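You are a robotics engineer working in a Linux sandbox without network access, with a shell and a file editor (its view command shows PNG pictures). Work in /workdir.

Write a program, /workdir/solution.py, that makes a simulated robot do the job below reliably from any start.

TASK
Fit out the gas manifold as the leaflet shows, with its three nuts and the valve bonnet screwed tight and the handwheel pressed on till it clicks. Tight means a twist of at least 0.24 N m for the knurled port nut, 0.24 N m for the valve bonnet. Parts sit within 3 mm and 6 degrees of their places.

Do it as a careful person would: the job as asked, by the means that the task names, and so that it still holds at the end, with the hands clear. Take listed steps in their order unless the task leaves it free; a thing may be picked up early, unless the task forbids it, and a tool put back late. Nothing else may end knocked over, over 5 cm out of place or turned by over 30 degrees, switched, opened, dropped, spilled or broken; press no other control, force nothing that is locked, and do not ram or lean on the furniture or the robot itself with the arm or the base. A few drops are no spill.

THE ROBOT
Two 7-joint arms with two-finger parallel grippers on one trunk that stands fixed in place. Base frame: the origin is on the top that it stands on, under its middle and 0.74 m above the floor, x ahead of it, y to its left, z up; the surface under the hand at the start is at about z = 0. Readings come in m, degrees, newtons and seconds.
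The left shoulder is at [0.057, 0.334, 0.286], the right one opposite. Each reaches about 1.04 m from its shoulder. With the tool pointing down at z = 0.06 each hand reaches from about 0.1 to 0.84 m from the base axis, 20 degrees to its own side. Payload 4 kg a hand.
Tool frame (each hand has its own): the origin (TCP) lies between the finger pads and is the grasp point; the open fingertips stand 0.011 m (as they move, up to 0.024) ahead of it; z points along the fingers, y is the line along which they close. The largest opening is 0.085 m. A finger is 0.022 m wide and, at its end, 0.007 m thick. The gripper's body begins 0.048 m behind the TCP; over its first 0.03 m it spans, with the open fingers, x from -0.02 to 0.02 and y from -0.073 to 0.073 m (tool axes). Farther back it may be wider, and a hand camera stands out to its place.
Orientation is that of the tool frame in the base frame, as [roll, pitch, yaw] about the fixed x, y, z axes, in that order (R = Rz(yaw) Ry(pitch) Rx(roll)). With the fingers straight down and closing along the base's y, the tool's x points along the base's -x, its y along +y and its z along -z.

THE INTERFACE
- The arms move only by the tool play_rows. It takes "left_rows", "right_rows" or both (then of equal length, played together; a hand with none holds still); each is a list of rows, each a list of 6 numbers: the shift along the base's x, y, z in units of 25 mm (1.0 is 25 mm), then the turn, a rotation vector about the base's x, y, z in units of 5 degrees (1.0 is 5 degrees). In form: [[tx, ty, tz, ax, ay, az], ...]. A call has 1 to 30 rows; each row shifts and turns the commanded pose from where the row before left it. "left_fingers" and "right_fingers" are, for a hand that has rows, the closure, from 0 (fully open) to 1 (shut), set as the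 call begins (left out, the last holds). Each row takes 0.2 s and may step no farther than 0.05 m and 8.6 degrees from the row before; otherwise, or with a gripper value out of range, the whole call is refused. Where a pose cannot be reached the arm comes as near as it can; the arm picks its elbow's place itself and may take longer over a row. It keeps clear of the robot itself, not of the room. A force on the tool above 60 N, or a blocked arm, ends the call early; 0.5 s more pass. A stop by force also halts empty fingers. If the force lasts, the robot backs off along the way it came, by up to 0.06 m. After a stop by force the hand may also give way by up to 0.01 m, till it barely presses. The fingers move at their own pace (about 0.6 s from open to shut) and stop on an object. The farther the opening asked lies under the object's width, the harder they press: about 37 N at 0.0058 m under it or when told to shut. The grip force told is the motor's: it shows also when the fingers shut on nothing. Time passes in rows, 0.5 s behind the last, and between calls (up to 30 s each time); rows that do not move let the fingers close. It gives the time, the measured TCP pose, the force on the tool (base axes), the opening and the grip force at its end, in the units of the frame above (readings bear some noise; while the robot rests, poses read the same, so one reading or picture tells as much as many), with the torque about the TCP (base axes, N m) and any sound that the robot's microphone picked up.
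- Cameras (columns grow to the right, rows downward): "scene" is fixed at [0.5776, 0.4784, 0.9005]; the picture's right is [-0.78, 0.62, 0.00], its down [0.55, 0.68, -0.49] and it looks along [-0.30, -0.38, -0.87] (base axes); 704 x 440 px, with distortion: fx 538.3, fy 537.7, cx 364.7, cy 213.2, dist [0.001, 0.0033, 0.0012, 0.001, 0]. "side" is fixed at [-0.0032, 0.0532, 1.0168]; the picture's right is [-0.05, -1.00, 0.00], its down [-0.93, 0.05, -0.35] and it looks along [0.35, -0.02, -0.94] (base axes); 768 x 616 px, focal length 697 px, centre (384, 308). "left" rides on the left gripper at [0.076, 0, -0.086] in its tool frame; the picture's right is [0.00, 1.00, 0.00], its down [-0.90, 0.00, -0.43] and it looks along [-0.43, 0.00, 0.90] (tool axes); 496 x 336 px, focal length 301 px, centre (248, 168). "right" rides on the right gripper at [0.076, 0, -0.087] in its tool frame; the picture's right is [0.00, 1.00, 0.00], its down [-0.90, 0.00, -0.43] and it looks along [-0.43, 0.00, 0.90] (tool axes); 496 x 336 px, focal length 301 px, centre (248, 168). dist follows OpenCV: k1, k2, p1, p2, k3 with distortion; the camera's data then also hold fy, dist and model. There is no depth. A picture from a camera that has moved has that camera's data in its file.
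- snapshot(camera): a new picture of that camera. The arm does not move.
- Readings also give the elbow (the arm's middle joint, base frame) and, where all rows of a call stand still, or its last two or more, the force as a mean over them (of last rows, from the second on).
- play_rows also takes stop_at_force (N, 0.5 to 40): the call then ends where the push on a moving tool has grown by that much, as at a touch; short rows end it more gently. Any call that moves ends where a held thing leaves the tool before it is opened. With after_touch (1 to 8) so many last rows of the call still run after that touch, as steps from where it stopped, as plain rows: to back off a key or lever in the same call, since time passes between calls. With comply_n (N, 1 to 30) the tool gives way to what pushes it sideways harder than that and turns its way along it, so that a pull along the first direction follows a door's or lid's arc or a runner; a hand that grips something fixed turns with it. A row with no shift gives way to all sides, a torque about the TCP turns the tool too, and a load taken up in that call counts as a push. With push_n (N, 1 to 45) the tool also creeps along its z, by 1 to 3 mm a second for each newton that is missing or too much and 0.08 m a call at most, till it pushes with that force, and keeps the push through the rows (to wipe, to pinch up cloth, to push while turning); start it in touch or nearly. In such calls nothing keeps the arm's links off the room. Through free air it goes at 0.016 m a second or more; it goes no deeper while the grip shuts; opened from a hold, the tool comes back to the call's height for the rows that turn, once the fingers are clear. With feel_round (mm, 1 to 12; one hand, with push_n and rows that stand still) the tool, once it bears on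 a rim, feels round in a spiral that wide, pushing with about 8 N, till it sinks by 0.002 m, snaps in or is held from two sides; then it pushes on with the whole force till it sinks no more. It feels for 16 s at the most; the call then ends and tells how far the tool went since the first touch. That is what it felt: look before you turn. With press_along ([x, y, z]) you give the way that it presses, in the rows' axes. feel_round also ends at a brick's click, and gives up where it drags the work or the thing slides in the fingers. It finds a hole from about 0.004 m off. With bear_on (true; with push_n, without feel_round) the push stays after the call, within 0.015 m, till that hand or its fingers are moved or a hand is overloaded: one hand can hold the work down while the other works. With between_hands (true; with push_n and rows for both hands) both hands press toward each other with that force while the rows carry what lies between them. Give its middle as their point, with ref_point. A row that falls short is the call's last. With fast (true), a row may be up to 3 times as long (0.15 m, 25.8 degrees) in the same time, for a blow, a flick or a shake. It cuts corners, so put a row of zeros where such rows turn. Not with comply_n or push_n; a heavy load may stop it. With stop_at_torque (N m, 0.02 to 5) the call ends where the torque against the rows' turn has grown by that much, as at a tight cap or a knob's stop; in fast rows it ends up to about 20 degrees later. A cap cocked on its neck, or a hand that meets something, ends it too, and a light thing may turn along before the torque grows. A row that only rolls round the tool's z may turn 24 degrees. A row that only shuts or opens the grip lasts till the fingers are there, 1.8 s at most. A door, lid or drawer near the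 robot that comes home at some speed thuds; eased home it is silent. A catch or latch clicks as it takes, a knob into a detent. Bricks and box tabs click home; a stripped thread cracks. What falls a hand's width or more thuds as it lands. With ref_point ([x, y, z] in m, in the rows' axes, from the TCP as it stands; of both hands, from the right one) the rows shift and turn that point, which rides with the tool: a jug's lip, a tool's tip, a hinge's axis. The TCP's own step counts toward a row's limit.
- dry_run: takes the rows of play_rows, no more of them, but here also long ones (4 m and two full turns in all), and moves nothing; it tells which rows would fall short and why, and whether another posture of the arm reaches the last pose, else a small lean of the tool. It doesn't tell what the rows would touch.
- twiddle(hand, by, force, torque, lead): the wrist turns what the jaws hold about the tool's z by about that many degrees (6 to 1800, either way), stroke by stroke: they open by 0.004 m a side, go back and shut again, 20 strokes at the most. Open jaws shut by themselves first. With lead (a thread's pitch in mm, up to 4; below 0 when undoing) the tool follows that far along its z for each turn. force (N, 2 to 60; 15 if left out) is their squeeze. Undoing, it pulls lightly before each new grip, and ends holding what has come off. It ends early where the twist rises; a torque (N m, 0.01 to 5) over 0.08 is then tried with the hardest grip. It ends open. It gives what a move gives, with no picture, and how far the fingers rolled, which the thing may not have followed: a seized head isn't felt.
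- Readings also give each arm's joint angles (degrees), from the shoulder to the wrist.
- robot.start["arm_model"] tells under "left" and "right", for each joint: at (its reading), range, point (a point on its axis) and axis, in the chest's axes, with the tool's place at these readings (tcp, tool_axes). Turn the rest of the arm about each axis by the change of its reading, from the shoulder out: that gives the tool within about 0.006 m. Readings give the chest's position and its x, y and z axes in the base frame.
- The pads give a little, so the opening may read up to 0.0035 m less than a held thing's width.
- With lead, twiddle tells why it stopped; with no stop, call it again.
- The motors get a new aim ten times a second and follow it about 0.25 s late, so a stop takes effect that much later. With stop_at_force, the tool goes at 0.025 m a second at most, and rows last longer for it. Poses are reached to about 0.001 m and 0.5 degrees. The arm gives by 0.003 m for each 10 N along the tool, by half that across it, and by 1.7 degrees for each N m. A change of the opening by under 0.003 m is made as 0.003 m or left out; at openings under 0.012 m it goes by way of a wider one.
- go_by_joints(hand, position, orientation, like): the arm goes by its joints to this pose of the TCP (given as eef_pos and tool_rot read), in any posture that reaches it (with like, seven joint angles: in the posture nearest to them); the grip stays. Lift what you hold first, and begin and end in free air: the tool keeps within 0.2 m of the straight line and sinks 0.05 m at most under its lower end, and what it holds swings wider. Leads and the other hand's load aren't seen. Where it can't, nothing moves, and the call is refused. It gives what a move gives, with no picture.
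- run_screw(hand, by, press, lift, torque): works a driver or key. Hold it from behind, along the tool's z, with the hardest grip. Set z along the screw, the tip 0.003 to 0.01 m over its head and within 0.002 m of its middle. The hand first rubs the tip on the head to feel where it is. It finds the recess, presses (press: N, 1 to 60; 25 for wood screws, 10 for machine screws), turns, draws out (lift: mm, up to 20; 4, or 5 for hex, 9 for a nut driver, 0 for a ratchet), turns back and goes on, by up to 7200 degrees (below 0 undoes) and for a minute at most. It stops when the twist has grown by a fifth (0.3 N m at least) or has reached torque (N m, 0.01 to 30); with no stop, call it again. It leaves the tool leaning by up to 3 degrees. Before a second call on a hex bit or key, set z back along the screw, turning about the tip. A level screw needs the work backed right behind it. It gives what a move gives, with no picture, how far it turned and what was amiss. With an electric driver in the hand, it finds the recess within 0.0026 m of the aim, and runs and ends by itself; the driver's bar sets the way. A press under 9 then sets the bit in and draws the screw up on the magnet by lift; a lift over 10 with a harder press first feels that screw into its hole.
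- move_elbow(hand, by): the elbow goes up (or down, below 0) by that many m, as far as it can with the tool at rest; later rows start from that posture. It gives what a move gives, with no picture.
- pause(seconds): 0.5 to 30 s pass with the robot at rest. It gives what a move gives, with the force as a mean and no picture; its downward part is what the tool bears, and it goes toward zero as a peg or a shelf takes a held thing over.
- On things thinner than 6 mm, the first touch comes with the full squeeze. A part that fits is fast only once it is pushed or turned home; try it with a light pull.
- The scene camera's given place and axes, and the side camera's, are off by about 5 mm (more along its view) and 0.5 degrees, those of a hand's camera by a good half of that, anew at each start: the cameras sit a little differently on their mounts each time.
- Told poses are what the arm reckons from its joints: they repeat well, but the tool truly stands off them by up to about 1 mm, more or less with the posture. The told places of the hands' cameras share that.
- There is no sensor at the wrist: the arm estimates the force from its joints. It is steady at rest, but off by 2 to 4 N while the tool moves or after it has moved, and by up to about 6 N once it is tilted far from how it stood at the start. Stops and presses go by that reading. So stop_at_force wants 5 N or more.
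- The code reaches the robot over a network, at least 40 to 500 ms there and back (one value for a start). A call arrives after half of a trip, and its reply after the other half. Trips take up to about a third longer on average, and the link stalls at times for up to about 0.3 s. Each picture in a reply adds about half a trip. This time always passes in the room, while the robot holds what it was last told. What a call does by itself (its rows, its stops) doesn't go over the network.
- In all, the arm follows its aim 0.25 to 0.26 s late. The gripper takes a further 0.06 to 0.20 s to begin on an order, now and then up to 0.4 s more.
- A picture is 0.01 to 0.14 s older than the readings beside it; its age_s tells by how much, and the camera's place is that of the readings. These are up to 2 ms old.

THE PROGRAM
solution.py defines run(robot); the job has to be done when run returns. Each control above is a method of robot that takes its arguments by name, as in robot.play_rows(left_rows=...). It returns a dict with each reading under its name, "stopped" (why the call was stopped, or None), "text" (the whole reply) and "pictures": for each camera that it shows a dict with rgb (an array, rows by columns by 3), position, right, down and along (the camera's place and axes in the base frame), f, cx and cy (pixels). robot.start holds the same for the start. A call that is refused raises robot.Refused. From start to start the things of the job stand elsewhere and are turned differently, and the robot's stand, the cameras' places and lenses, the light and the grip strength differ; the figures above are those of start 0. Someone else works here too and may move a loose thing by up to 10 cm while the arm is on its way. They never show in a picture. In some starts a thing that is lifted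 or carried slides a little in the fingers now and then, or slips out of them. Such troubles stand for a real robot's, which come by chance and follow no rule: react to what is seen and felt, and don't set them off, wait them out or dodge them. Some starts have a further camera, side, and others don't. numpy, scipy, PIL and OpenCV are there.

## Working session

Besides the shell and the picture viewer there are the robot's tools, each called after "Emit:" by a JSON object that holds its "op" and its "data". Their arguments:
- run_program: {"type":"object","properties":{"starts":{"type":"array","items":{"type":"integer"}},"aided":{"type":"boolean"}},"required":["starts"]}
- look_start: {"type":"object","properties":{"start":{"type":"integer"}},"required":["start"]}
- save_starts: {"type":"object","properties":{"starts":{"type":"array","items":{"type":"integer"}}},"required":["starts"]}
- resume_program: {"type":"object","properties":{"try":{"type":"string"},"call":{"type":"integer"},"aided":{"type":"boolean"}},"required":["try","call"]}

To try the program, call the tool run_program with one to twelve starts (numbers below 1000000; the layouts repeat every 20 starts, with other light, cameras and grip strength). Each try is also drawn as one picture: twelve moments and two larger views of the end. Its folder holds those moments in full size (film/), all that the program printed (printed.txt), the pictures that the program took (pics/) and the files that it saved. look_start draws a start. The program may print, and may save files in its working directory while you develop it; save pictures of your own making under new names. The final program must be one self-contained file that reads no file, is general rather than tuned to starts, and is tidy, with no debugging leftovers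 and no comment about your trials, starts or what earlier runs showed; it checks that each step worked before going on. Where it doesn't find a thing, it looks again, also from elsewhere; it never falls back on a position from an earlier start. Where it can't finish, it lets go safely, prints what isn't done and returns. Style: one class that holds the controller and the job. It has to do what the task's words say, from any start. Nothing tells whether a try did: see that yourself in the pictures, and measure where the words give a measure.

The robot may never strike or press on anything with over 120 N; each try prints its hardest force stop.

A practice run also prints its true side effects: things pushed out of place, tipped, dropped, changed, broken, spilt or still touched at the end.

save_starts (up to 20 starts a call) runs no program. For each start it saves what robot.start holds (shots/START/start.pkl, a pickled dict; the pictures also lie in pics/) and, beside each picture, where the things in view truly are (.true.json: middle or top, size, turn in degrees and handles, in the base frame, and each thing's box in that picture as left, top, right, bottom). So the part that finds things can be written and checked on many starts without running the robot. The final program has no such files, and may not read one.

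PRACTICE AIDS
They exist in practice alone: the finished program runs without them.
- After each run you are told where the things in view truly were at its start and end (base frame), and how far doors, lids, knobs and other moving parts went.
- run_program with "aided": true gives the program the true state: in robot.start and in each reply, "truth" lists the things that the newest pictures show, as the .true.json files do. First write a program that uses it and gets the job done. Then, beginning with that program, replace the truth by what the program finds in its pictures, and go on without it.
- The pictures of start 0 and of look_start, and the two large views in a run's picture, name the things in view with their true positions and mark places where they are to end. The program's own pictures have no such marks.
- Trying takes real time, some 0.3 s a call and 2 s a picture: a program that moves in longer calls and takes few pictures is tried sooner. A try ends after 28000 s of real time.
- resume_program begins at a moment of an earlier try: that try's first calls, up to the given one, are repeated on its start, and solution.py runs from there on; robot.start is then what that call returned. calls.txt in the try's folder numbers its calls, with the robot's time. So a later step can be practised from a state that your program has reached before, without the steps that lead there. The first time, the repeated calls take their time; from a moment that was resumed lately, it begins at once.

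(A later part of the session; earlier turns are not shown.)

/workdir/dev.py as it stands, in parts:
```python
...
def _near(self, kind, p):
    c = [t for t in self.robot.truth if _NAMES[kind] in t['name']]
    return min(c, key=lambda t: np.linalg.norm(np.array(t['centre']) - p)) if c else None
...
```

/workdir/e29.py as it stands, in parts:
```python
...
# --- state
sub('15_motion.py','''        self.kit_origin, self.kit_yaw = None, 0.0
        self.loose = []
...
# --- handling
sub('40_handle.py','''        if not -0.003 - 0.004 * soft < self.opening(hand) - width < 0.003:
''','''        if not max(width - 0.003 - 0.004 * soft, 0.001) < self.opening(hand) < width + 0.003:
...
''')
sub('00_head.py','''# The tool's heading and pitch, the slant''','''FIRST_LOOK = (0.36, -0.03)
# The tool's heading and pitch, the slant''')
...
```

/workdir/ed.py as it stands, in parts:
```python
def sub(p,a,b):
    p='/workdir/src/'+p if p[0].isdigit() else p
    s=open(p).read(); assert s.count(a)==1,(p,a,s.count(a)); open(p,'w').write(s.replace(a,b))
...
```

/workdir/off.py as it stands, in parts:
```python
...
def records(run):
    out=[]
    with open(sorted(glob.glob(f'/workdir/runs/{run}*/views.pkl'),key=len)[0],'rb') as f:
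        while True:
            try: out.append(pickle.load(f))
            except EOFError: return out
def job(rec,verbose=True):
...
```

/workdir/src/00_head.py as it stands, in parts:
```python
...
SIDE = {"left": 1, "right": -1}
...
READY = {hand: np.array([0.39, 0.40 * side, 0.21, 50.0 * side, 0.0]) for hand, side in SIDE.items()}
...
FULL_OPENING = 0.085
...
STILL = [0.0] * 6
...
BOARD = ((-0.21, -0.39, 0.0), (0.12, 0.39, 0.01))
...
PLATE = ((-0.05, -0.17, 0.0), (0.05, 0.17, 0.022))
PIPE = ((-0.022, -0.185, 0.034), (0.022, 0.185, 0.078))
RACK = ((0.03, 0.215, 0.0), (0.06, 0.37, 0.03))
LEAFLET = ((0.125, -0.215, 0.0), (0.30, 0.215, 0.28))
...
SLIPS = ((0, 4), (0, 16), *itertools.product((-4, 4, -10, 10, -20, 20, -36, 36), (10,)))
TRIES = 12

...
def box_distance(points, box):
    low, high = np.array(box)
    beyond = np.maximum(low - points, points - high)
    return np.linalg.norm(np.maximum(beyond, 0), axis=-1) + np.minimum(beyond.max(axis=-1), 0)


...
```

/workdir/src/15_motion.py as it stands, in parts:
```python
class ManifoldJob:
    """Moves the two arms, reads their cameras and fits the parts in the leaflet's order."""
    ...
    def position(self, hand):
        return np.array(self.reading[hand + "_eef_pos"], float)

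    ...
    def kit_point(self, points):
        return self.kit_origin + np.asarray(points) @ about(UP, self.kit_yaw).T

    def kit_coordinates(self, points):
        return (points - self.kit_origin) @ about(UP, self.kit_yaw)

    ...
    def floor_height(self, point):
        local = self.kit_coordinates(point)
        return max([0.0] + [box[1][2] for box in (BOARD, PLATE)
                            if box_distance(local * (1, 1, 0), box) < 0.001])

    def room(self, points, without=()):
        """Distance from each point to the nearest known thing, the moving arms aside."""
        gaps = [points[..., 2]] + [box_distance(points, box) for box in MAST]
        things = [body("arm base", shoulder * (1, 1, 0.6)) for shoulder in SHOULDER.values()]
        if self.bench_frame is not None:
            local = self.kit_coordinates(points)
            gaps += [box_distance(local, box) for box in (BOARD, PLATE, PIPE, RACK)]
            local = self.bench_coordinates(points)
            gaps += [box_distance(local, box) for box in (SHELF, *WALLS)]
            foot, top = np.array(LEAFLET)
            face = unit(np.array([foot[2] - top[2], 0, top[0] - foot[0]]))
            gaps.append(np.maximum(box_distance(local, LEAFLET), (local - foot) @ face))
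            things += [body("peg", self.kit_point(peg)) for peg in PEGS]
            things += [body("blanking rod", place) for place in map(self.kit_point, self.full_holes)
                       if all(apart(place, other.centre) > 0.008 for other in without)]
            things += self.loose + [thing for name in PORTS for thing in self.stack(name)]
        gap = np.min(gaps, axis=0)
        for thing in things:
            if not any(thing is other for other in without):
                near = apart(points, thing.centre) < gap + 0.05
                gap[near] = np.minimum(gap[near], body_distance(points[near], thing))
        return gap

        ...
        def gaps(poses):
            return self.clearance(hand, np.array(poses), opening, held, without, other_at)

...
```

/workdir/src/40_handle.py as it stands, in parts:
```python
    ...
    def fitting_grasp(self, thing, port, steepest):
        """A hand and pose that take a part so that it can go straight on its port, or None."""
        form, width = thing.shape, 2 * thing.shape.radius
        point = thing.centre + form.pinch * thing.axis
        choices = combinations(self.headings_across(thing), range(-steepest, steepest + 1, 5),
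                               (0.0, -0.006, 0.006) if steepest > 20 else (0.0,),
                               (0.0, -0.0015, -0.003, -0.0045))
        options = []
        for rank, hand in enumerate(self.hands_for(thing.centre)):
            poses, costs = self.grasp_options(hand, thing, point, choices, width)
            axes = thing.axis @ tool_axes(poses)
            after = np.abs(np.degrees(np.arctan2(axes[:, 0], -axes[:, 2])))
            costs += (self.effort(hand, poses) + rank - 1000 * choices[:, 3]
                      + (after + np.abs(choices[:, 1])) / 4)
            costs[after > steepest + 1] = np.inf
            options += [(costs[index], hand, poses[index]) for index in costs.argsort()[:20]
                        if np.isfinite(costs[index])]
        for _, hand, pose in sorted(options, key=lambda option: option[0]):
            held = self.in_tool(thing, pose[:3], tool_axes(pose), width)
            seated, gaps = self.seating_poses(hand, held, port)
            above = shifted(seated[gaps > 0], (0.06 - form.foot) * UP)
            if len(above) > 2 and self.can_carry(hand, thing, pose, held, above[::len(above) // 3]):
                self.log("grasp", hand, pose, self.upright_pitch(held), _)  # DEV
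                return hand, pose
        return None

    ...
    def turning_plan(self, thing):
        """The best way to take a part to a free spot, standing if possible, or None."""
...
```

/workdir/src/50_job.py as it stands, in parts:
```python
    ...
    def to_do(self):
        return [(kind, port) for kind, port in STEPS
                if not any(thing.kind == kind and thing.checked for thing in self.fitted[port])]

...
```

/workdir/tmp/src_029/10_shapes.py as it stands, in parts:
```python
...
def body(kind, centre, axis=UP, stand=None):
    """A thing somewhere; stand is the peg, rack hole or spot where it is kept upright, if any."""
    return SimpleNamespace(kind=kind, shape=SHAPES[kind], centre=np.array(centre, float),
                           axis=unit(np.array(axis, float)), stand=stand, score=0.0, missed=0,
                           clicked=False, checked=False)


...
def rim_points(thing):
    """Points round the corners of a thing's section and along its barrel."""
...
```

View /workdir/tmp/a.png

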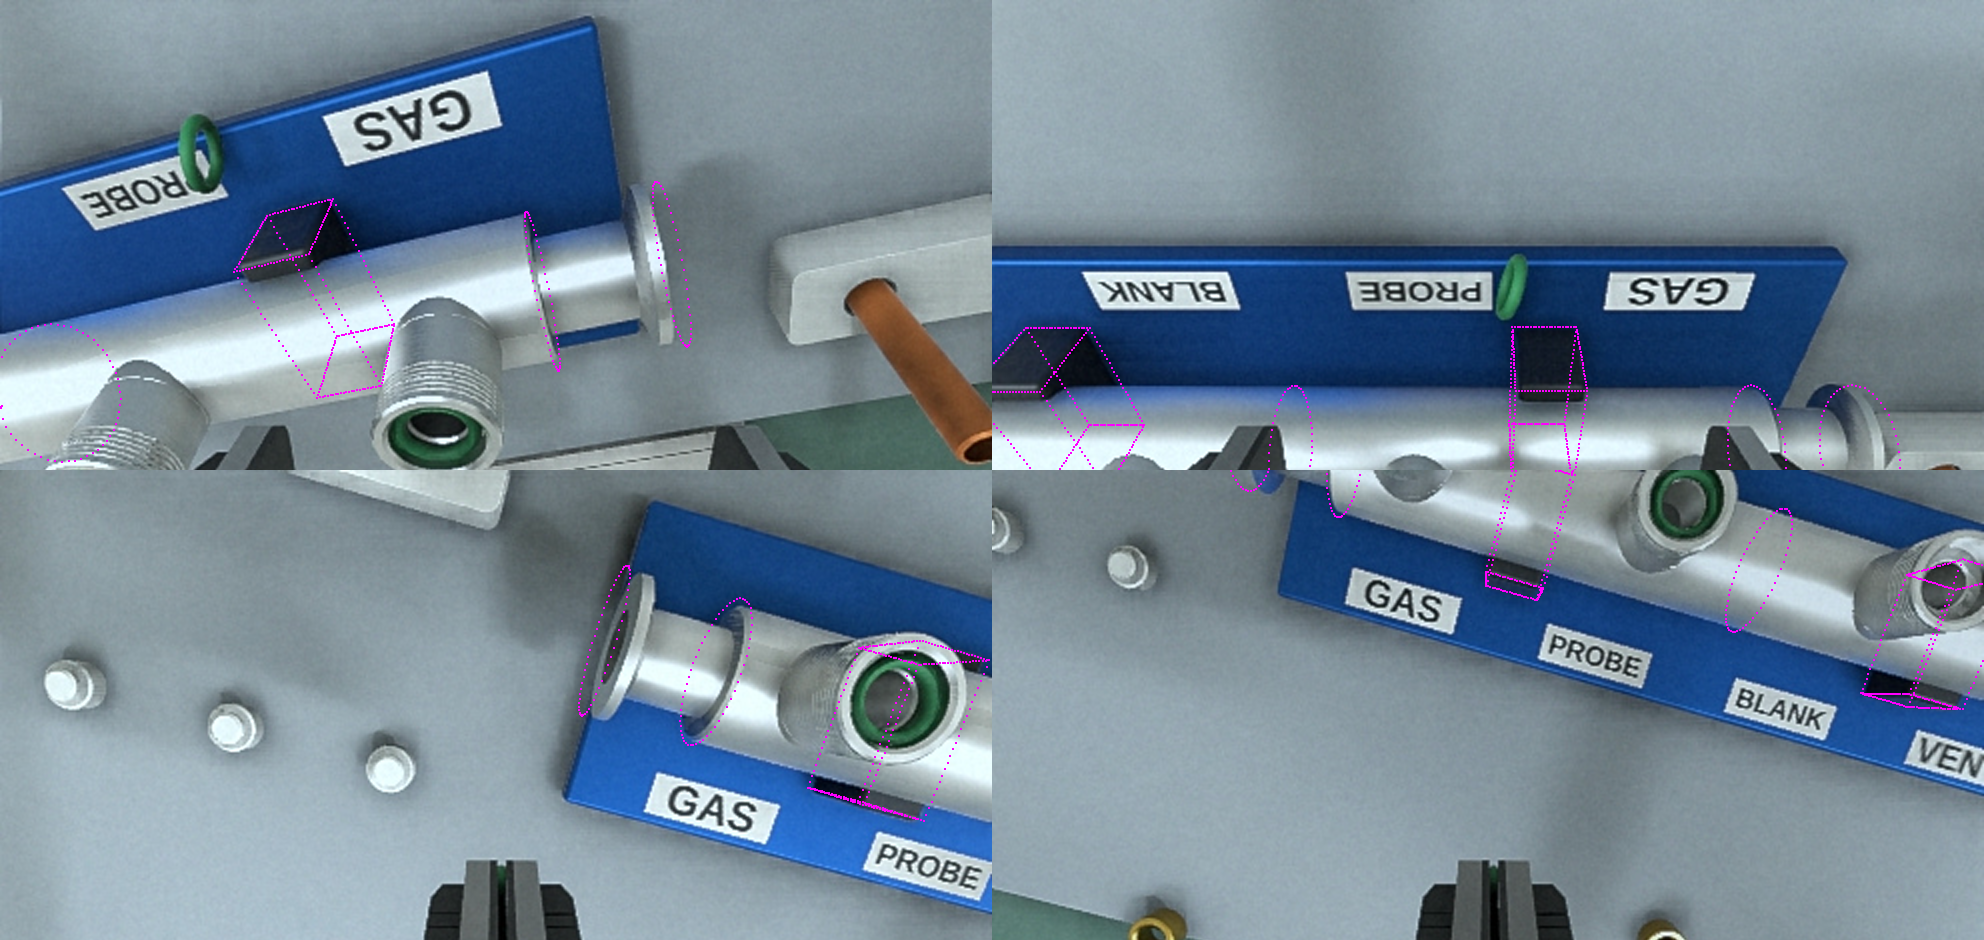

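```bash
cd /workdir; python - <<'EOF'
from ed import *
sub('00_head.py','''PIPE = ((-0.022, -0.185, 0.034), (0.022, 0.185, 0.078))
''','''SADDLES = [((-0.024, y - 0.0105, 0.0), (0.024, y + 0.0105, 0.052)) for y in (-0.08, 0.08)]
PIPE_RADIUS, PIPE_HEIGHT, PIPE_END = 0.0205, 0.054, 0.177
''')
sub('15_motion.py','''            gaps += [box_distance(local, box) for box in (BOARD, PLATE, PIPE, RACK)]
''','''            gaps += [box_distance(local, box) for box in (BOARD, PLATE, RACK, *SADDLES)]
            x, y, z = np.moveaxis(local, -1, 0)
            gaps.append(np.maximum(np.hypot(x, z - PIPE_HEIGHT) - PIPE_RADIUS, abs(y) - PIPE_END))
''')
EOF
grep -n "PIPE\b" src/*.py; cat > t30.py <<'EOF'
from off import *
from multiprocessing import Pool
run,p=sys.argv[1],int(sys.argv[2]); rec=records(run)[p-1]
def one(a):
    j=job(rec,False); j.held=dict.fromkeys(SIDE); j.aim=dict(READY); j.reading={h+'_opening':0.085 for h in SIDE}
    j.loose=[t for t in j.loose if t.stand and t.kind!='ring']
    c=j.kit_point((*a,0)); c[2]=j.floor_height(c)+0.0019; t=body('ring',c); j.loose.append(t)
    if j.room(rim_points(t),[t]).min()<-0.001: return '#'
    if j.fitting_grasp(t,'PROBE',20): return 'G'
    if j.fitting_grasp(t,'PROBE',55): return 'g'
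    return 't' if j.turning_plan(t) else '.'
xs=[-0.075,-0.068,-0.061,-0.046,-0.04,-0.035,-0.031,-0.027,-0.023,0.027,0.031,0.035,0.04,0.046,0.061,0.075,0.1]
ys=[0.3,0.2,0.16,0.12,0.08,0.04,0.0,-0.04]
with Pool(2) as P:
    print('     ',' '.join(f'{x*1000:3.0f}' for x in xs))
    for y in ys: print(f'{y:5.2f}','  '+'   '.join(P.map(one,[(x,y) for x in xs])),flush=True)
EOF
export OMP_NUM_THREADS=1; time timeout 550 python t30.py 029_start56 52
```

```text
      -75 -68 -61 -46 -40 -35 -31 -27 -23  27  31  35  40  46  61  75 100
 0.30   g   g   g   G   G   G   G   G   G   #   #   #   #   #   #   G   G
 0.20   G   G   G   G   G   G   G   G   G   G   G   G   G   g   G   G   G
 0.16   G   G   g   G   G   g   g   .   .   .   g   g   G   G   g   G   G
 0.12   G   G   g   G   G   g   g   .   .   .   g   g   G   G   g   G   G
 0.08   G   G   g   G   G   g   #   #   #   #   #   g   G   G   g   G   G
 0.04   G   G   g   G   G   g   g   .   .   .   g   g   G   G   g   G   G
 0.00   G   G   g   G   G   g   g   .   .   .   g   g   G   G   g   G   G
-0.04   G   G   g   G   G   g   g   .   .   .   g   g   G   G   g   G   G
real	0m27.716s
user	0m49.857s
sys	0m0.152s
```

```bash
cd /workdir; python - <<'EOF'
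from ed import *
sub('40_handle.py','(0.0, -0.006, 0.006) if steepest > 20 else (0.0,),','(0.0, -0.006, 0.006, -0.009, 0.009)[:1 if steepest <= 20 else 5],')
sub('00_head.py','TRIES = 12','TRIES = 16')
EOF
sed -i 's/(0.0, -0.006, 0.006, -0.009, 0.009)\[:1 if steepest <= 20 else 5\],/(0.0, -0.006, 0.006, -0.009, 0.009) if steepest > 20 else (0.0,),/' src/40_handle.py
cat > x8.py <<'EOF'

# fault injection: about half of the parts are dropped on their first carry
_plain_command = ManifoldJob.command
_D = {'seen': set(), 'rows': None}
TRIES = 8
def _dropping(self, control, **k):
    if 'rng' not in _D:
        _D['rng'] = np.random.default_rng(int(self.robot.start['pictures']['left']['rgb'].sum() % 100000))
    for hand in SIDE:
        held, rows = self.held[hand], k.get(hand + '_rows')
        if control == 'play_rows' and held is not None and rows and len(k) == 1 and np.abs(rows).max() > 0.05:
            step = self.to_do()[0]
            if step not in _D['seen']:
                _D['seen'].add(step); _D['rows'] = int(_D['rng'].integers(3, 20)) if _D['rng'].random() < 0.5 else None
            if _D['rows'] is not None:
                if _D['rows'] > len(rows): _D['rows'] -= len(rows); continue
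                n, _D['rows'] = _D['rows'], None
                _plain_command(self, control, **{hand + '_rows': rows[:n]})
                for w in (0.008, -0.006):
                    r = _plain_command(self, control, **{hand + '_rows': [STILL] * 3, hand + '_fingers': float(1 - (held.width + w) / FULL_OPENING)})
                self.robot.snapshot(camera='scene'); t = _near(self, held.kind, self.position(hand) * (1, 1, 0))
                self.log('INJECT drop', held.kind, self.kit_coordinates(self.position(hand)).round(3), t and (self.kit_coordinates(np.array(t['centre'])).round(3), t.get('tilt')))
                self.reading = dict(r, stopped='the held thing left the tool'); return self.reading
    if not any(self.held.values()): _D['rows'] = None
    return _plain_command(self, control, **k)
ManifoldJob.command = _dropping
EOF
python build.py x8.py
```

```text
2061 lines
```

Emit:
{"op": "run_program", "data": {"starts": [41,43,45,46,52,58], "aided": true}}

```text
start 41: the program ran to its end; ended at 2399 s after 1195 calls; force stops 0; side effects: none; picture: runs/031_start41/film.png
truly, at the start (base frame, m): seal ring middle [0.36, 0.37, 0.021], turned -90.0 degrees; brass ferrule middle [0.192, 0.349, 0.007], turned -33.0 degrees; copper inlet pipe middle [0.46, 0.268, 0.049], turned -90.0 degrees; seal ring middle [0.36, 0.315, 0.021], turned -90.0 degrees; brass ferrule middle [0.189, 0.123, 0.01], turned 89.0 degrees; ceramic probe tube middle [0.46, 0.372, 0.049], turned -90.0 degrees; seal ring middle [0.36, 0.26, 0.021], turned -90.0 degrees; brass ferrule middle [0.291, -0.037, 0.017], turned -142.0 degrees; blanking rod middle [0.46, 0.32, 0.049], turned -90.0 degrees; valve poppet middle [0.5, -0.264, 0.024], turned -21.0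 degrees; knurled port nut middle [0.19, 0.019, 0.017], turned -163.0 degrees; knurled port nut middle [0.182, -0.197, 0.012], turned -105.0 degrees; knurled port nut middle [0.266, -0.323, 0.022], turned -75.0 degrees; valve bonnet middle [0.361, -0.346, 0.031], turned 78.0 degrees; valve handwheel middle [0.445, -0.229, 0.019], turned 76.0 degrees; wool carton middle [0.684, -0.07, 0.495], turned -93.0 degrees
truly, at the end (base frame, m): seal ring middle [0.396, -0.01, 0.094], turned -121.0 degrees; brass ferrule middle [0.186, 0.349, 0.007], turned -35.0 degrees; copper inlet pipe middle [0.46, 0.268, 0.049], turned -90.0 degrees; seal ring middle [0.37, 0.147, 0.094], turned -92.0 degrees; brass ferrule middle [0.189, 0.123, 0.01], turned 89.0 degrees; ceramic probe tube middle [0.46, 0.372, 0.049], turned -90.0 degrees; seal ring middle [0.383, 0.068, 0.094], turned -104.0 degrees; brass ferrule middle [0.37, 0.148, 0.103], turned -142.0 degrees; blanking rod middle [0.46, 0.32, 0.049], turned -90.0 degrees; valve poppet middle [0.5, -0.264, 0.024], turned -21.0 degrees; knurled port nut middle [0.19, 0.019, 0.017], turned -163.0 degrees; knurled port nut middle [0.182, -0.197, 0.012], turned -105.0 degrees; knurled port nut middle [0.266, -0.323, 0.022], turned -75.0 degrees; valve bonnet middle [0.361, -0.346, 0.031], turned 78.0 degrees; valve handwheel middle [0.445, -0.229, 0.019], turned 76.0 degrees; gas manifold middle [0.39, 0.029, 0.054], turned -81.0 degrees
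Stopped: no loose ferrule was found.
Not done: ferrule at PROBE, ferrule at BLANK, copper pipe at GAS, ceramic tube at PROBE, blanking rod at BLANK, nut at GAS, nut at PROBE, nut at BLANK, poppet at VENT, bonnet at VENT, handwheel at VENT

start 43: the program ran to its end; ended at 2019 s after 1112 calls; force stops 0; side effects: none; picture: runs/031_start43/film.png
truly, at the start (base frame, m): seal ring middle [0.31, 0.32, 0.021], turned -90.0 degrees; brass ferrule middle [0.127, 0.155, 0.007], turned -120.0 degrees; copper inlet pipe middle [0.41, 0.218, 0.049], turned -90.0 degrees; seal ring middle [0.31, 0.265, 0.021], turned -90.0 degrees; brass ferrule middle [0.245, 0.324, 0.017], turned -153.0 degrees; ceramic probe tube middle [0.41, 0.322, 0.049], turned -90.0 degrees; seal ring middle [0.31, 0.21, 0.021], turned -90.0 degrees; brass ferrule middle [0.229, 0.156, 0.017], turned 165.0 degrees; blanking rod middle [0.41, 0.27, 0.049], turned -90.0 degrees; valve poppet middle [0.479, -0.276, 0.024], turned 141.0 degrees; knurled port nut middle [0.233, 0.107, 0.022], turned 17.0 degrees; knurled port nut middle [0.168, -0.113, 0.022], turned -90.0 degrees; knurled port nut middle [0.162, -0.241, 0.022], turned 148.0 degrees; valve bonnet middle [0.465, -0.367, 0.031], turned -43.0 degrees; valve handwheel middle [0.35, -0.425, 0.011], turned 73.0 degrees; tape carton middle [0.634, 0.24, 0.49], turned -88.0 degrees
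truly, at the end (base frame, m): seal ring middle [0.365, 0.02, 0.094], turned -140.0 degrees; brass ferrule middle [0.127, 0.155, 0.007], turned -120.0 degrees; copper inlet pipe middle [0.41, 0.218, 0.049], turned -90.0 degrees; seal ring middle [0.365, 0.1, 0.094], turned -122.0 degrees; brass ferrule middle [0.245, 0.324, 0.017], turned -153.0 degrees; ceramic probe tube middle [0.41, 0.322, 0.049], turned -90.0 degrees; seal ring middle [0.366, 0.044, 0.073], turned 91.0 degrees; brass ferrule middle [0.229, 0.156, 0.017], turned 165.0 degrees; blanking rod middle [0.41, 0.27, 0.049], turned -90.0 degrees; valve poppet middle [0.479, -0.276, 0.024], turned 141.0 degrees; knurled port nut middle [0.233, 0.107, 0.022], turned 17.0 degrees; knurled port nut middle [0.168, -0.113, 0.022], turned -90.0 degrees; knurled port nut middle [0.162, -0.241, 0.022], turned 148.0 degrees; valve bonnet middle [0.465, -0.367, 0.031], turned -43.0 degrees; valve handwheel middle [0.35, -0.425, 0.011], turned 73.0 degrees; tape carton middle [0.634, 0.24, 0.49], turned -88.0 degrees
Stopped: no loose ring was found.
Not done: ring at BLANK, ferrule at GAS, ferrule at PROBE, ferrule at BLANK, copper pipe at GAS, ceramic tube at PROBE, blanking rod at BLANK, nut at GAS, nut at PROBE, nut at BLANK, poppet at VENT, bonnet at VENT, handwheel at VENT

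start 45: the program ran to its end; ended at 1913 s after 1075 calls; force stops 0; side effects: none; picture: runs/031_start45/film.png
truly, at the start (base frame, m): seal ring middle [0.36, 0.37, 0.021], turned -90.0 degrees; brass ferrule middle [0.261, 0.065, 0.017], turned -27.0 degrees; copper inlet pipe middle [0.46, 0.268, 0.049], turned -90.0 degrees; seal ring middle [0.36, 0.315, 0.021], turned -90.0 degrees; brass ferrule middle [0.259, 0.128, 0.017], turned -64.0 degrees; ceramic probe tube middle [0.46, 0.372, 0.049], turned -90.0 degrees; seal ring middle [0.36, 0.26, 0.021], turned -90.0 degrees; brass ferrule middle [0.175, 0.397, 0.007], turned 166.0 degrees; blanking rod middle [0.46, 0.32, 0.049], turned -90.0 degrees; valve poppet middle [0.362, -0.312, 0.024], turned 142.0 degrees; knurled port nut middle [0.184, -0.064, 0.012], turned -115.0 degrees; knurled port nut middle [0.262, -0.311, 0.022], turned 61.0 degrees; knurled port nut middle [0.171, -0.2, 0.012], turned 27.0 degrees; valve bonnet middle [0.464, -0.276, 0.031], turned 47.0 degrees; valve handwheel middle [0.339, -0.23, 0.019], turned 142.0 degrees; gas manifold middle [0.415, 0.03, 0.054], turned -90.0 degrees
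truly, at the end (base frame, m): seal ring middle [0.414, 0.07, 0.094], turned -145.0 degrees; brass ferrule middle [0.414, 0.15, 0.103], turned -7.0 degrees; copper inlet pipe middle [0.414, 0.15, 0.111], turned -110.0 degrees; seal ring middle [0.414, -0.01, 0.094], turned -130.0 degrees; brass ferrule middle [0.414, 0.07, 0.103], turned -137.0 degrees; ceramic probe tube middle [0.414, 0.07, 0.111], turned -130.0 degrees; seal ring middle [0.414, 0.15, 0.094], turned -102.0 degrees; brass ferrule middle [0.414, -0.01, 0.103], turned -170.0 degrees; blanking rod middle [0.414, -0.01, 0.111], turned -135.0 degrees; valve poppet middle [0.414, -0.089, 0.095], turned 169.0 degrees; knurled port nut middle [0.414, -0.01, 0.102], turned -137.0 degrees; knurled port nut middle [0.414, 0.07, 0.102], turned 71.0 degrees; knurled port nut middle [0.414, 0.15, 0.102], turned 25.0 degrees; valve bonnet middle [0.414, -0.09, 0.11], turned 57.0 degrees; valve handwheel middle [0.414, -0.09, 0.128], turned 162.0 degrees; gas manifold middle [0.414, 0.03, 0.054], turned -90.0 degrees
The manifold is fitted out.

start 46: the program ran to its end; ended at 2939 s after 1345 calls; force stops 0; side effects: none; picture: runs/031_start46/film.png
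truly, at the start (base frame, m): seal ring middle [0.36, 0.37, 0.021], turned -90.0 degrees; brass ferrule middle [0.186, 0.163, 0.01], turned 92.0 degrees; copper inlet pipe middle [0.46, 0.268, 0.049], turned -90.0 degrees; seal ring middle [0.36, 0.315, 0.021], turned -90.0 degrees; brass ferrule middle [0.278, 0.242, 0.017], turned 60.0 degrees; ceramic probe tube middle [0.46, 0.372, 0.049], turned -90.0 degrees; seal ring middle [0.36, 0.26, 0.021], turned -90.0 degrees; brass ferrule middle [0.242, 0.432, 0.007], turned 67.0 degrees; blanking rod middle [0.46, 0.32, 0.049], turned -90.0 degrees; valve poppet middle [0.529, -0.35, 0.024], turned -23.0 degrees; knurled port nut middle [0.308, -0.25, 0.022], turned 2.0 degrees; knurled port nut middle [0.186, -0.197, 0.012], turned 128.0 degrees; knurled port nut middle [0.286, 0.028, 0.022], turned 54.0 degrees; valve bonnet middle [0.437, -0.223, 0.031], turned -112.0 degrees; valve handwheel middle [0.335, -0.333, 0.019], turned -104.0 degrees; gas manifold middle [0.415, 0.03, 0.054], turned -90.0 degrees
truly, at the end (base frame, m): seal ring middle [0.414, 0.069, 0.094], turned -136.0 degrees; brass ferrule middle [0.414, -0.011, 0.103], turned 146.0 degrees; copper inlet pipe middle [0.414, 0.149, 0.111], turned -106.0 degrees; seal ring middle [0.415, 0.15, 0.094], turned -123.0 degrees; brass ferrule middle [0.415, 0.15, 0.103], turned 50.0 degrees; ceramic probe tube middle [0.414, 0.069, 0.111], turned -130.0 degrees; seal ring middle [0.414, -0.01, 0.094], turned -132.0 degrees; brass ferrule middle [0.414, 0.069, 0.103], turned -39.0 degrees; blanking rod middle [0.414, -0.011, 0.111], turned -135.0 degrees; valve poppet middle [0.413, -0.09, 0.095], turned 7.0 degrees; knurled port nut middle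 [0.414, 0.07, 0.102], turned 19.0 degrees; knurled port nut middle [0.415, 0.15, 0.102], turned 144.0 degrees; knurled port nut middle [0.414, -0.01, 0.102], turned 86.0 degrees; valve bonnet middle [0.413, -0.09, 0.11], turned -126.0 degrees; valve handwheel middle [0.413, -0.09, 0.128], turned -59.0 degrees; gas manifold middle [0.414, 0.03, 0.054], turned -90.0 degrees
The manifold is fitted out.

start 52: the program ran to its end; ended at 751 s after 390 calls; force stops 0; side effects: none; picture: runs/031_start52/film.png
truly, at the start (base frame, m): seal ring middle [0.36, 0.37, 0.021], turned -90.0 degrees; brass ferrule middle [0.176, 0.167, 0.007], turned 160.0 degrees; copper inlet pipe middle [0.46, 0.268, 0.049], turned -90.0 degrees; seal ring middle [0.36, 0.315, 0.021], turned -90.0 degrees; brass ferrule middle [0.266, 0.249, 0.017], turned -168.0 degrees; ceramic probe tube middle [0.46, 0.372, 0.049], turned -90.0 degrees; seal ring middle [0.36, 0.26, 0.021], turned -90.0 degrees; brass ferrule middle [0.305, 0.255, 0.017], turned -105.0 degrees; blanking rod middle [0.46, 0.32, 0.049], turned -90.0 degrees; valve poppet middle [0.467, -0.347, 0.024], turned 158.0 degrees; knurled port nut middle [0.184, -0.102, 0.012], turned 31.0 degrees; knurled port nut middle [0.177, 0.003, 0.012], turned 127.0 degrees; knurled port nut middle [0.187, -0.218, 0.017], turned 152.0 degrees; valve bonnet middle [0.408, -0.35, 0.031], turned 83.0 degrees; valve handwheel middle [0.433, -0.234, 0.019], turned 65.0 degrees; gas manifold middle [0.415, 0.03, 0.054], turned -90.0 degrees
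truly, at the end (base frame, m): seal ring middle [0.415, -0.01, 0.094], turned -142.0 degrees; brass ferrule middle [0.176, 0.167, 0.007], turned 160.0 degrees; copper inlet pipe middle [0.46, 0.268, 0.049], turned -90.0 degrees; seal ring middle [0.414, 0.07, 0.094], turned -141.0 degrees; brass ferrule middle [0.415, 0.15, 0.103], turned -177.0 degrees; ceramic probe tube middle [0.46, 0.372, 0.049], turned -90.0 degrees; seal ring middle [0.415, 0.15, 0.094], turned -103.0 degrees; brass ferrule middle [0.375, 0.149, 0.029], turned -121.0 degrees; blanking rod middle [0.46, 0.32, 0.049], turned -90.0 degrees; valve poppet middle [0.467, -0.347, 0.024], turned 158.0 degrees; knurled port nut middle [0.184, -0.102, 0.012], turned 31.0 degrees; knurled port nut middle [0.177, 0.003, 0.012], turned 127.0 degrees; knurled port nut middle [0.187, -0.218, 0.017], turned 152.0 degrees; valve bonnet middle [0.408, -0.35, 0.031], turned 83.0 degrees; valve handwheel middle [0.433, -0.234, 0.019], turned 65.0 degrees; gas manifold middle [0.415, 0.03, 0.054], turned -90.0 degrees
Stopped: the ferrule is no longer where it was seen.
Not done: ferrule at PROBE, ferrule at BLANK, copper pipe at GAS, ceramic tube at PROBE, blanking rod at BLANK, nut at GAS, nut at PROBE, nut at BLANK, poppet at VENT, bonnet at VENT, handwheel at VENT

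start 58: the program ran to its end; ended at 3159 s after 1540 calls; force stops 0; side effects: none; picture: runs/031_start58/film.png
truly, at the start (base frame, m): seal ring middle [0.36, 0.37, 0.021], turned -90.0 degrees; copper inlet pipe middle [0.46, 0.268, 0.049], turned -90.0 degrees; seal ring middle [0.36, 0.315, 0.021], turned -90.0 degrees; brass ferrule middle [0.276, 0.058, 0.017], turned 54.0 degrees; ceramic probe tube middle [0.46, 0.372, 0.049], turned -90.0 degrees; seal ring middle [0.36, 0.26, 0.021], turned -90.0 degrees; brass ferrule middle [0.297, 0.371, 0.017], turned 63.0 degrees; blanking rod middle [0.46, 0.32, 0.049], turned -90.0 degrees; valve poppet middle [0.477, -0.369, 0.014], turned 149.0 degrees; knurled port nut middle [0.216, 0.106, 0.022], turned 67.0 degrees; knurled port nut middle [0.292, 0.186, 0.022], turned 117.0 degrees; knurled port nut middle [0.19, -0.003, 0.017], turned 64.0 degrees; valve bonnet middle [0.38, -0.248, 0.031], turned 164.0 degrees; valve handwheel middle [0.547, -0.288, 0.011], turned 119.0 degrees; gas manifold middle [0.415, 0.03, 0.054], turned -90.0 degrees; manifold leaflet middle [0.64, 0.03, 0.133], turned -90.0 degrees
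truly, at the end (base frame, m): seal ring middle [0.415, 0.07, 0.094], turned -143.0 degrees; copper inlet pipe middle [0.415, 0.15, 0.111], turned -150.0 degrees; seal ring middle [0.415, 0.151, 0.094], turned -104.0 degrees; brass ferrule middle [0.415, 0.07, 0.103], turned 58.0 degrees; ceramic probe tube middle [0.415, 0.07, 0.111], turned -124.0 degrees; seal ring middle [0.414, -0.009, 0.094], turned -133.0 degrees; brass ferrule middle [0.415, 0.151, 0.103], turned 23.0 degrees; blanking rod middle [0.414, -0.01, 0.111], turned -147.0 degrees; valve poppet middle [0.413, -0.09, 0.095], turned 179.0 degrees; knurled port nut middle [0.415, 0.151, 0.102], turned 63.0 degrees; knurled port nut middle [0.415, 0.071, 0.102], turned 96.0 degrees; knurled port nut middle [0.414, -0.009, 0.102], turned 10.0 degrees; valve bonnet middle [0.414, -0.089, 0.11], turned 153.0 degrees; valve handwheel middle [0.373, -0.289, 0.019], turned 99.0 degrees; gas manifold middle [0.415, 0.031, 0.054], turned -90.0 degrees; manifold kit board middle [0.37, 0.03, 0.015], turned -90.0 degrees
Stopped: the handwheel does not go into place at the VENT port.
Not done: bonnet at VENT, handwheel at VENT
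```

```bash
cd /workdir && wc -l src/*.py && for s in 41 43 52 58; do echo "== $s"; grep -E "INJECT|TROUBLE|LOST" runs/031_start$s/log.txt | cut -c1-170 | head -40; done
```

```text
   217 src/00_head.py
   102 src/10_shapes.py
   320 src/15_motion.py
   273 src/20_vision.py
   337 src/30_find.py
   389 src/40_handle.py
   328 src/50_job.py
  1966 total
== 41
109 p35 221s INJECT drop ring [0.041 0.119 0.169] (array([0.04 , 0.12 , 0.024]), 0)
109 p35 221s LOST ring [0.4553 0.1495 0.1694] 0.0132
109 p35 221s TROUBLE the ring is not in the fingers
169 p43 331s INJECT drop ring [-0.039 0.051 0.139] (array([-0.038, 0.05 , 0.024]), 0)
169 p43 331s LOST ring [0.3757 0.0807 0.1385] 0.0132
169 p43 331s TROUBLE the ring is not in the fingers
269 p67 516s INJECT drop ring [-0.038 0.05 0.146] (array([-0.038, 0.049, 0.024]), 0)
269 p67 516s LOST ring [0.3768 0.0802 0.1456] 0.0088
269 p67 516s TROUBLE the ring is not in the fingers
302 p79 586s TROUBLE the left arm stopped short: stopped in row 6 (left hand): the held thing left the tool; the commanded pose is now the measured one
441 p127 877s TROUBLE the ring is no longer where it was seen
455 p132 908s TROUBLE the ring is no longer where it was seen
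609 p171 1221s TROUBLE the fingers missed the ferrule
686 p195 1373s TROUBLE the ferrule is no longer where it was seen
738 p211 1473s TROUBLE the fingers missed the ferrule
898 p268 1792s TROUBLE no loose ferrule was found
947 p285 1884s TROUBLE the ferrule is no longer where it was seen
982 p294 1954s TROUBLE the fingers missed the ferrule
1006 p299 2005s TROUBLE the fingers missed the ferrule
1189 p359 2381s TROUBLE no loose ferrule was found
== 43
115 p36 201s INJECT drop ring [0.024 0.138 0.17 ] (array([0.036, 0.138, 0.024]), 180)
115 p36 201s LOST ring [0.3892 0.1186 0.1699] 0.0131
115 p36 201s TROUBLE the ring is not in the fingers
255 p59 424s INJECT drop ring [0.001 0.058 0.17 ] (array([0.001, 0.064, 0.073]), 11)
255 p59 424s LOST ring [0.3662 0.0386 0.1697] 0.0096
255 p59 424s TROUBLE the ring is not in the fingers
366 p92 632s TROUBLE no loose ring was found
478 p129 838s TROUBLE no loose ring was found
620 p170 1100s TROUBLE no loose ring was found
728 p207 1308s TROUBLE no loose ring was found
858 p242 1557s TROUBLE no loose ring was found
958 p275 1728s TROUBLE no loose ring was found
1106 p318 2006s TROUBLE no loose ring was found
== 52
242 p55 452s INJECT drop ferrule [-0.04 0.12 0.144] (array([-0.04 , 0.119, 0.029]), 0)
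242 p55 452s LOST ferrule [0.3749 0.1495 0.1443] 0.014
242 p55 452s TROUBLE the ferrule is not in the fingers
288 p67 536s TROUBLE the ferrule is no longer where it was seen
303 p72 567s TROUBLE the ferrule is no longer where it was seen
316 p77 594s TROUBLE the ferrule is no longer where it was seen
329 p82 620s TROUBLE the ferrule is no longer where it was seen
344 p87 652s TROUBLE the ferrule is no longer where it was seen
358 p92 682s TROUBLE the ferrule is no longer where it was seen
372 p97 712s TROUBLE the ferrule is no longer where it was seen
385 p102 738s TROUBLE the ferrule is no longer where it was seen
== 58
108 p36 202s INJECT drop ring [0.041 0.119 0.139] (array([0.041, 0.13 , 0.024]), 0)
108 p36 202s LOST ring [0.4563 0.1488 0.1394] 0.0133
108 p36 202s TROUBLE the ring is not in the fingers
260 p64 468s INJECT drop ferrule [-0.084 0.088 0.109] (array([-0.084, 0.089, 0.017]), 0)
260 p64 468s LOST ferrule [0.3313 0.1182 0.1091] 0.0137
260 p64 468s TROUBLE the ferrule is not in the fingers
315 p76 565s INJECT drop ferrule [-0.107 0.197 0.107] (array([-0.114, 0.201, 0.017]), 0)
315 p76 565s LOST ferrule [0.3082 0.227 0.1074] 0.0137
315 p76 565s TROUBLE the ferrule is not in the fingers
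366 p89 652s INJECT drop ferrule [-0.114 0.201 0.075] (array([-0.114, 0.201, 0.017]), 0)
366 p89 652s LOST ferrule [0.3011 0.2303 0.0746] 0.0137
366 p89 652s TROUBLE the ferrule is not in the fingers
414 p101 733s INJECT drop copper pipe [0.045 0.237 0.121] (array([0.045, 0.238, 0.049]), 0)
414 p101 733s LOST copper pipe [0.4606 0.267 0.1212] 0.0058
414 p101 733s TROUBLE the copper pipe is not in the fingers
461 p112 810s INJECT drop ceramic tube [0.045 0.342 0.164] (array([0.044, 0.342, 0.049]), 0)
461 p112 810s LOST ceramic tube [0.4605 0.3713 0.164 ] 0.0058
461 p112 810s TROUBLE the ceramic tube is not in the fingers
509 p124 894s INJECT drop blanking rod [0.037 0.22 0.249] (array([0.037, 0.221, 0.069]), 0)
509 p124 894s LOST blanking rod [0.4522 0.2497 0.2493] 0.005
509 p124 894s TROUBLE the blanking rod is not in the fingers
573 p143 1038s INJECT drop nut [-0.123 0.155 0.073] (array([-0.123, 0.156, 0.022]), 0)
573 p143 1038s LOST nut [0.2922 0.1845 0.0726] 0.0299
573 p143 1038s TROUBLE the nut is not in the fingers
671 p155 1227s INJECT drop nut [-0.223 -0.033 0.069] (array([-0.221, -0.032, 0.019]), 27)
671 p155 1227s LOST nut [ 0.1926 -0.0032 0.0687] 0.0299
671 p155 1227s TROUBLE the nut is not in the fingers
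995 p194 1861s INJECT drop handwheel [-0.04 -0.143 0.176] (array([-0.086, -0.149, 0.019]), 180)
995 p194 1861s LOST handwheel [ 0.3739 -0.1124 0.1756] 0.0356
995 p194 1861s TROUBLE the handwheel is not in the fingers
1047 p203 2003s TROUBLE the handwheel does not go into place at the VENT port
1128 p214 2192s TROUBLE the handwheel does not go into place at the VENT port
1205 p225 2373s TROUBLE the handwheel does not go into place at the VENT port
1287 p236 2564s TROUBLE the handwheel does not go into place at the VENT port
1368 p247 2753s TROUBLE the handwheel does not go into place at the VENT port
1448 p258 2942s TROUBLE the handwheel does not go into place at the VENT port
1527 p269 3130s TROUBLE the handwheel does not go into place at the VENT port
```

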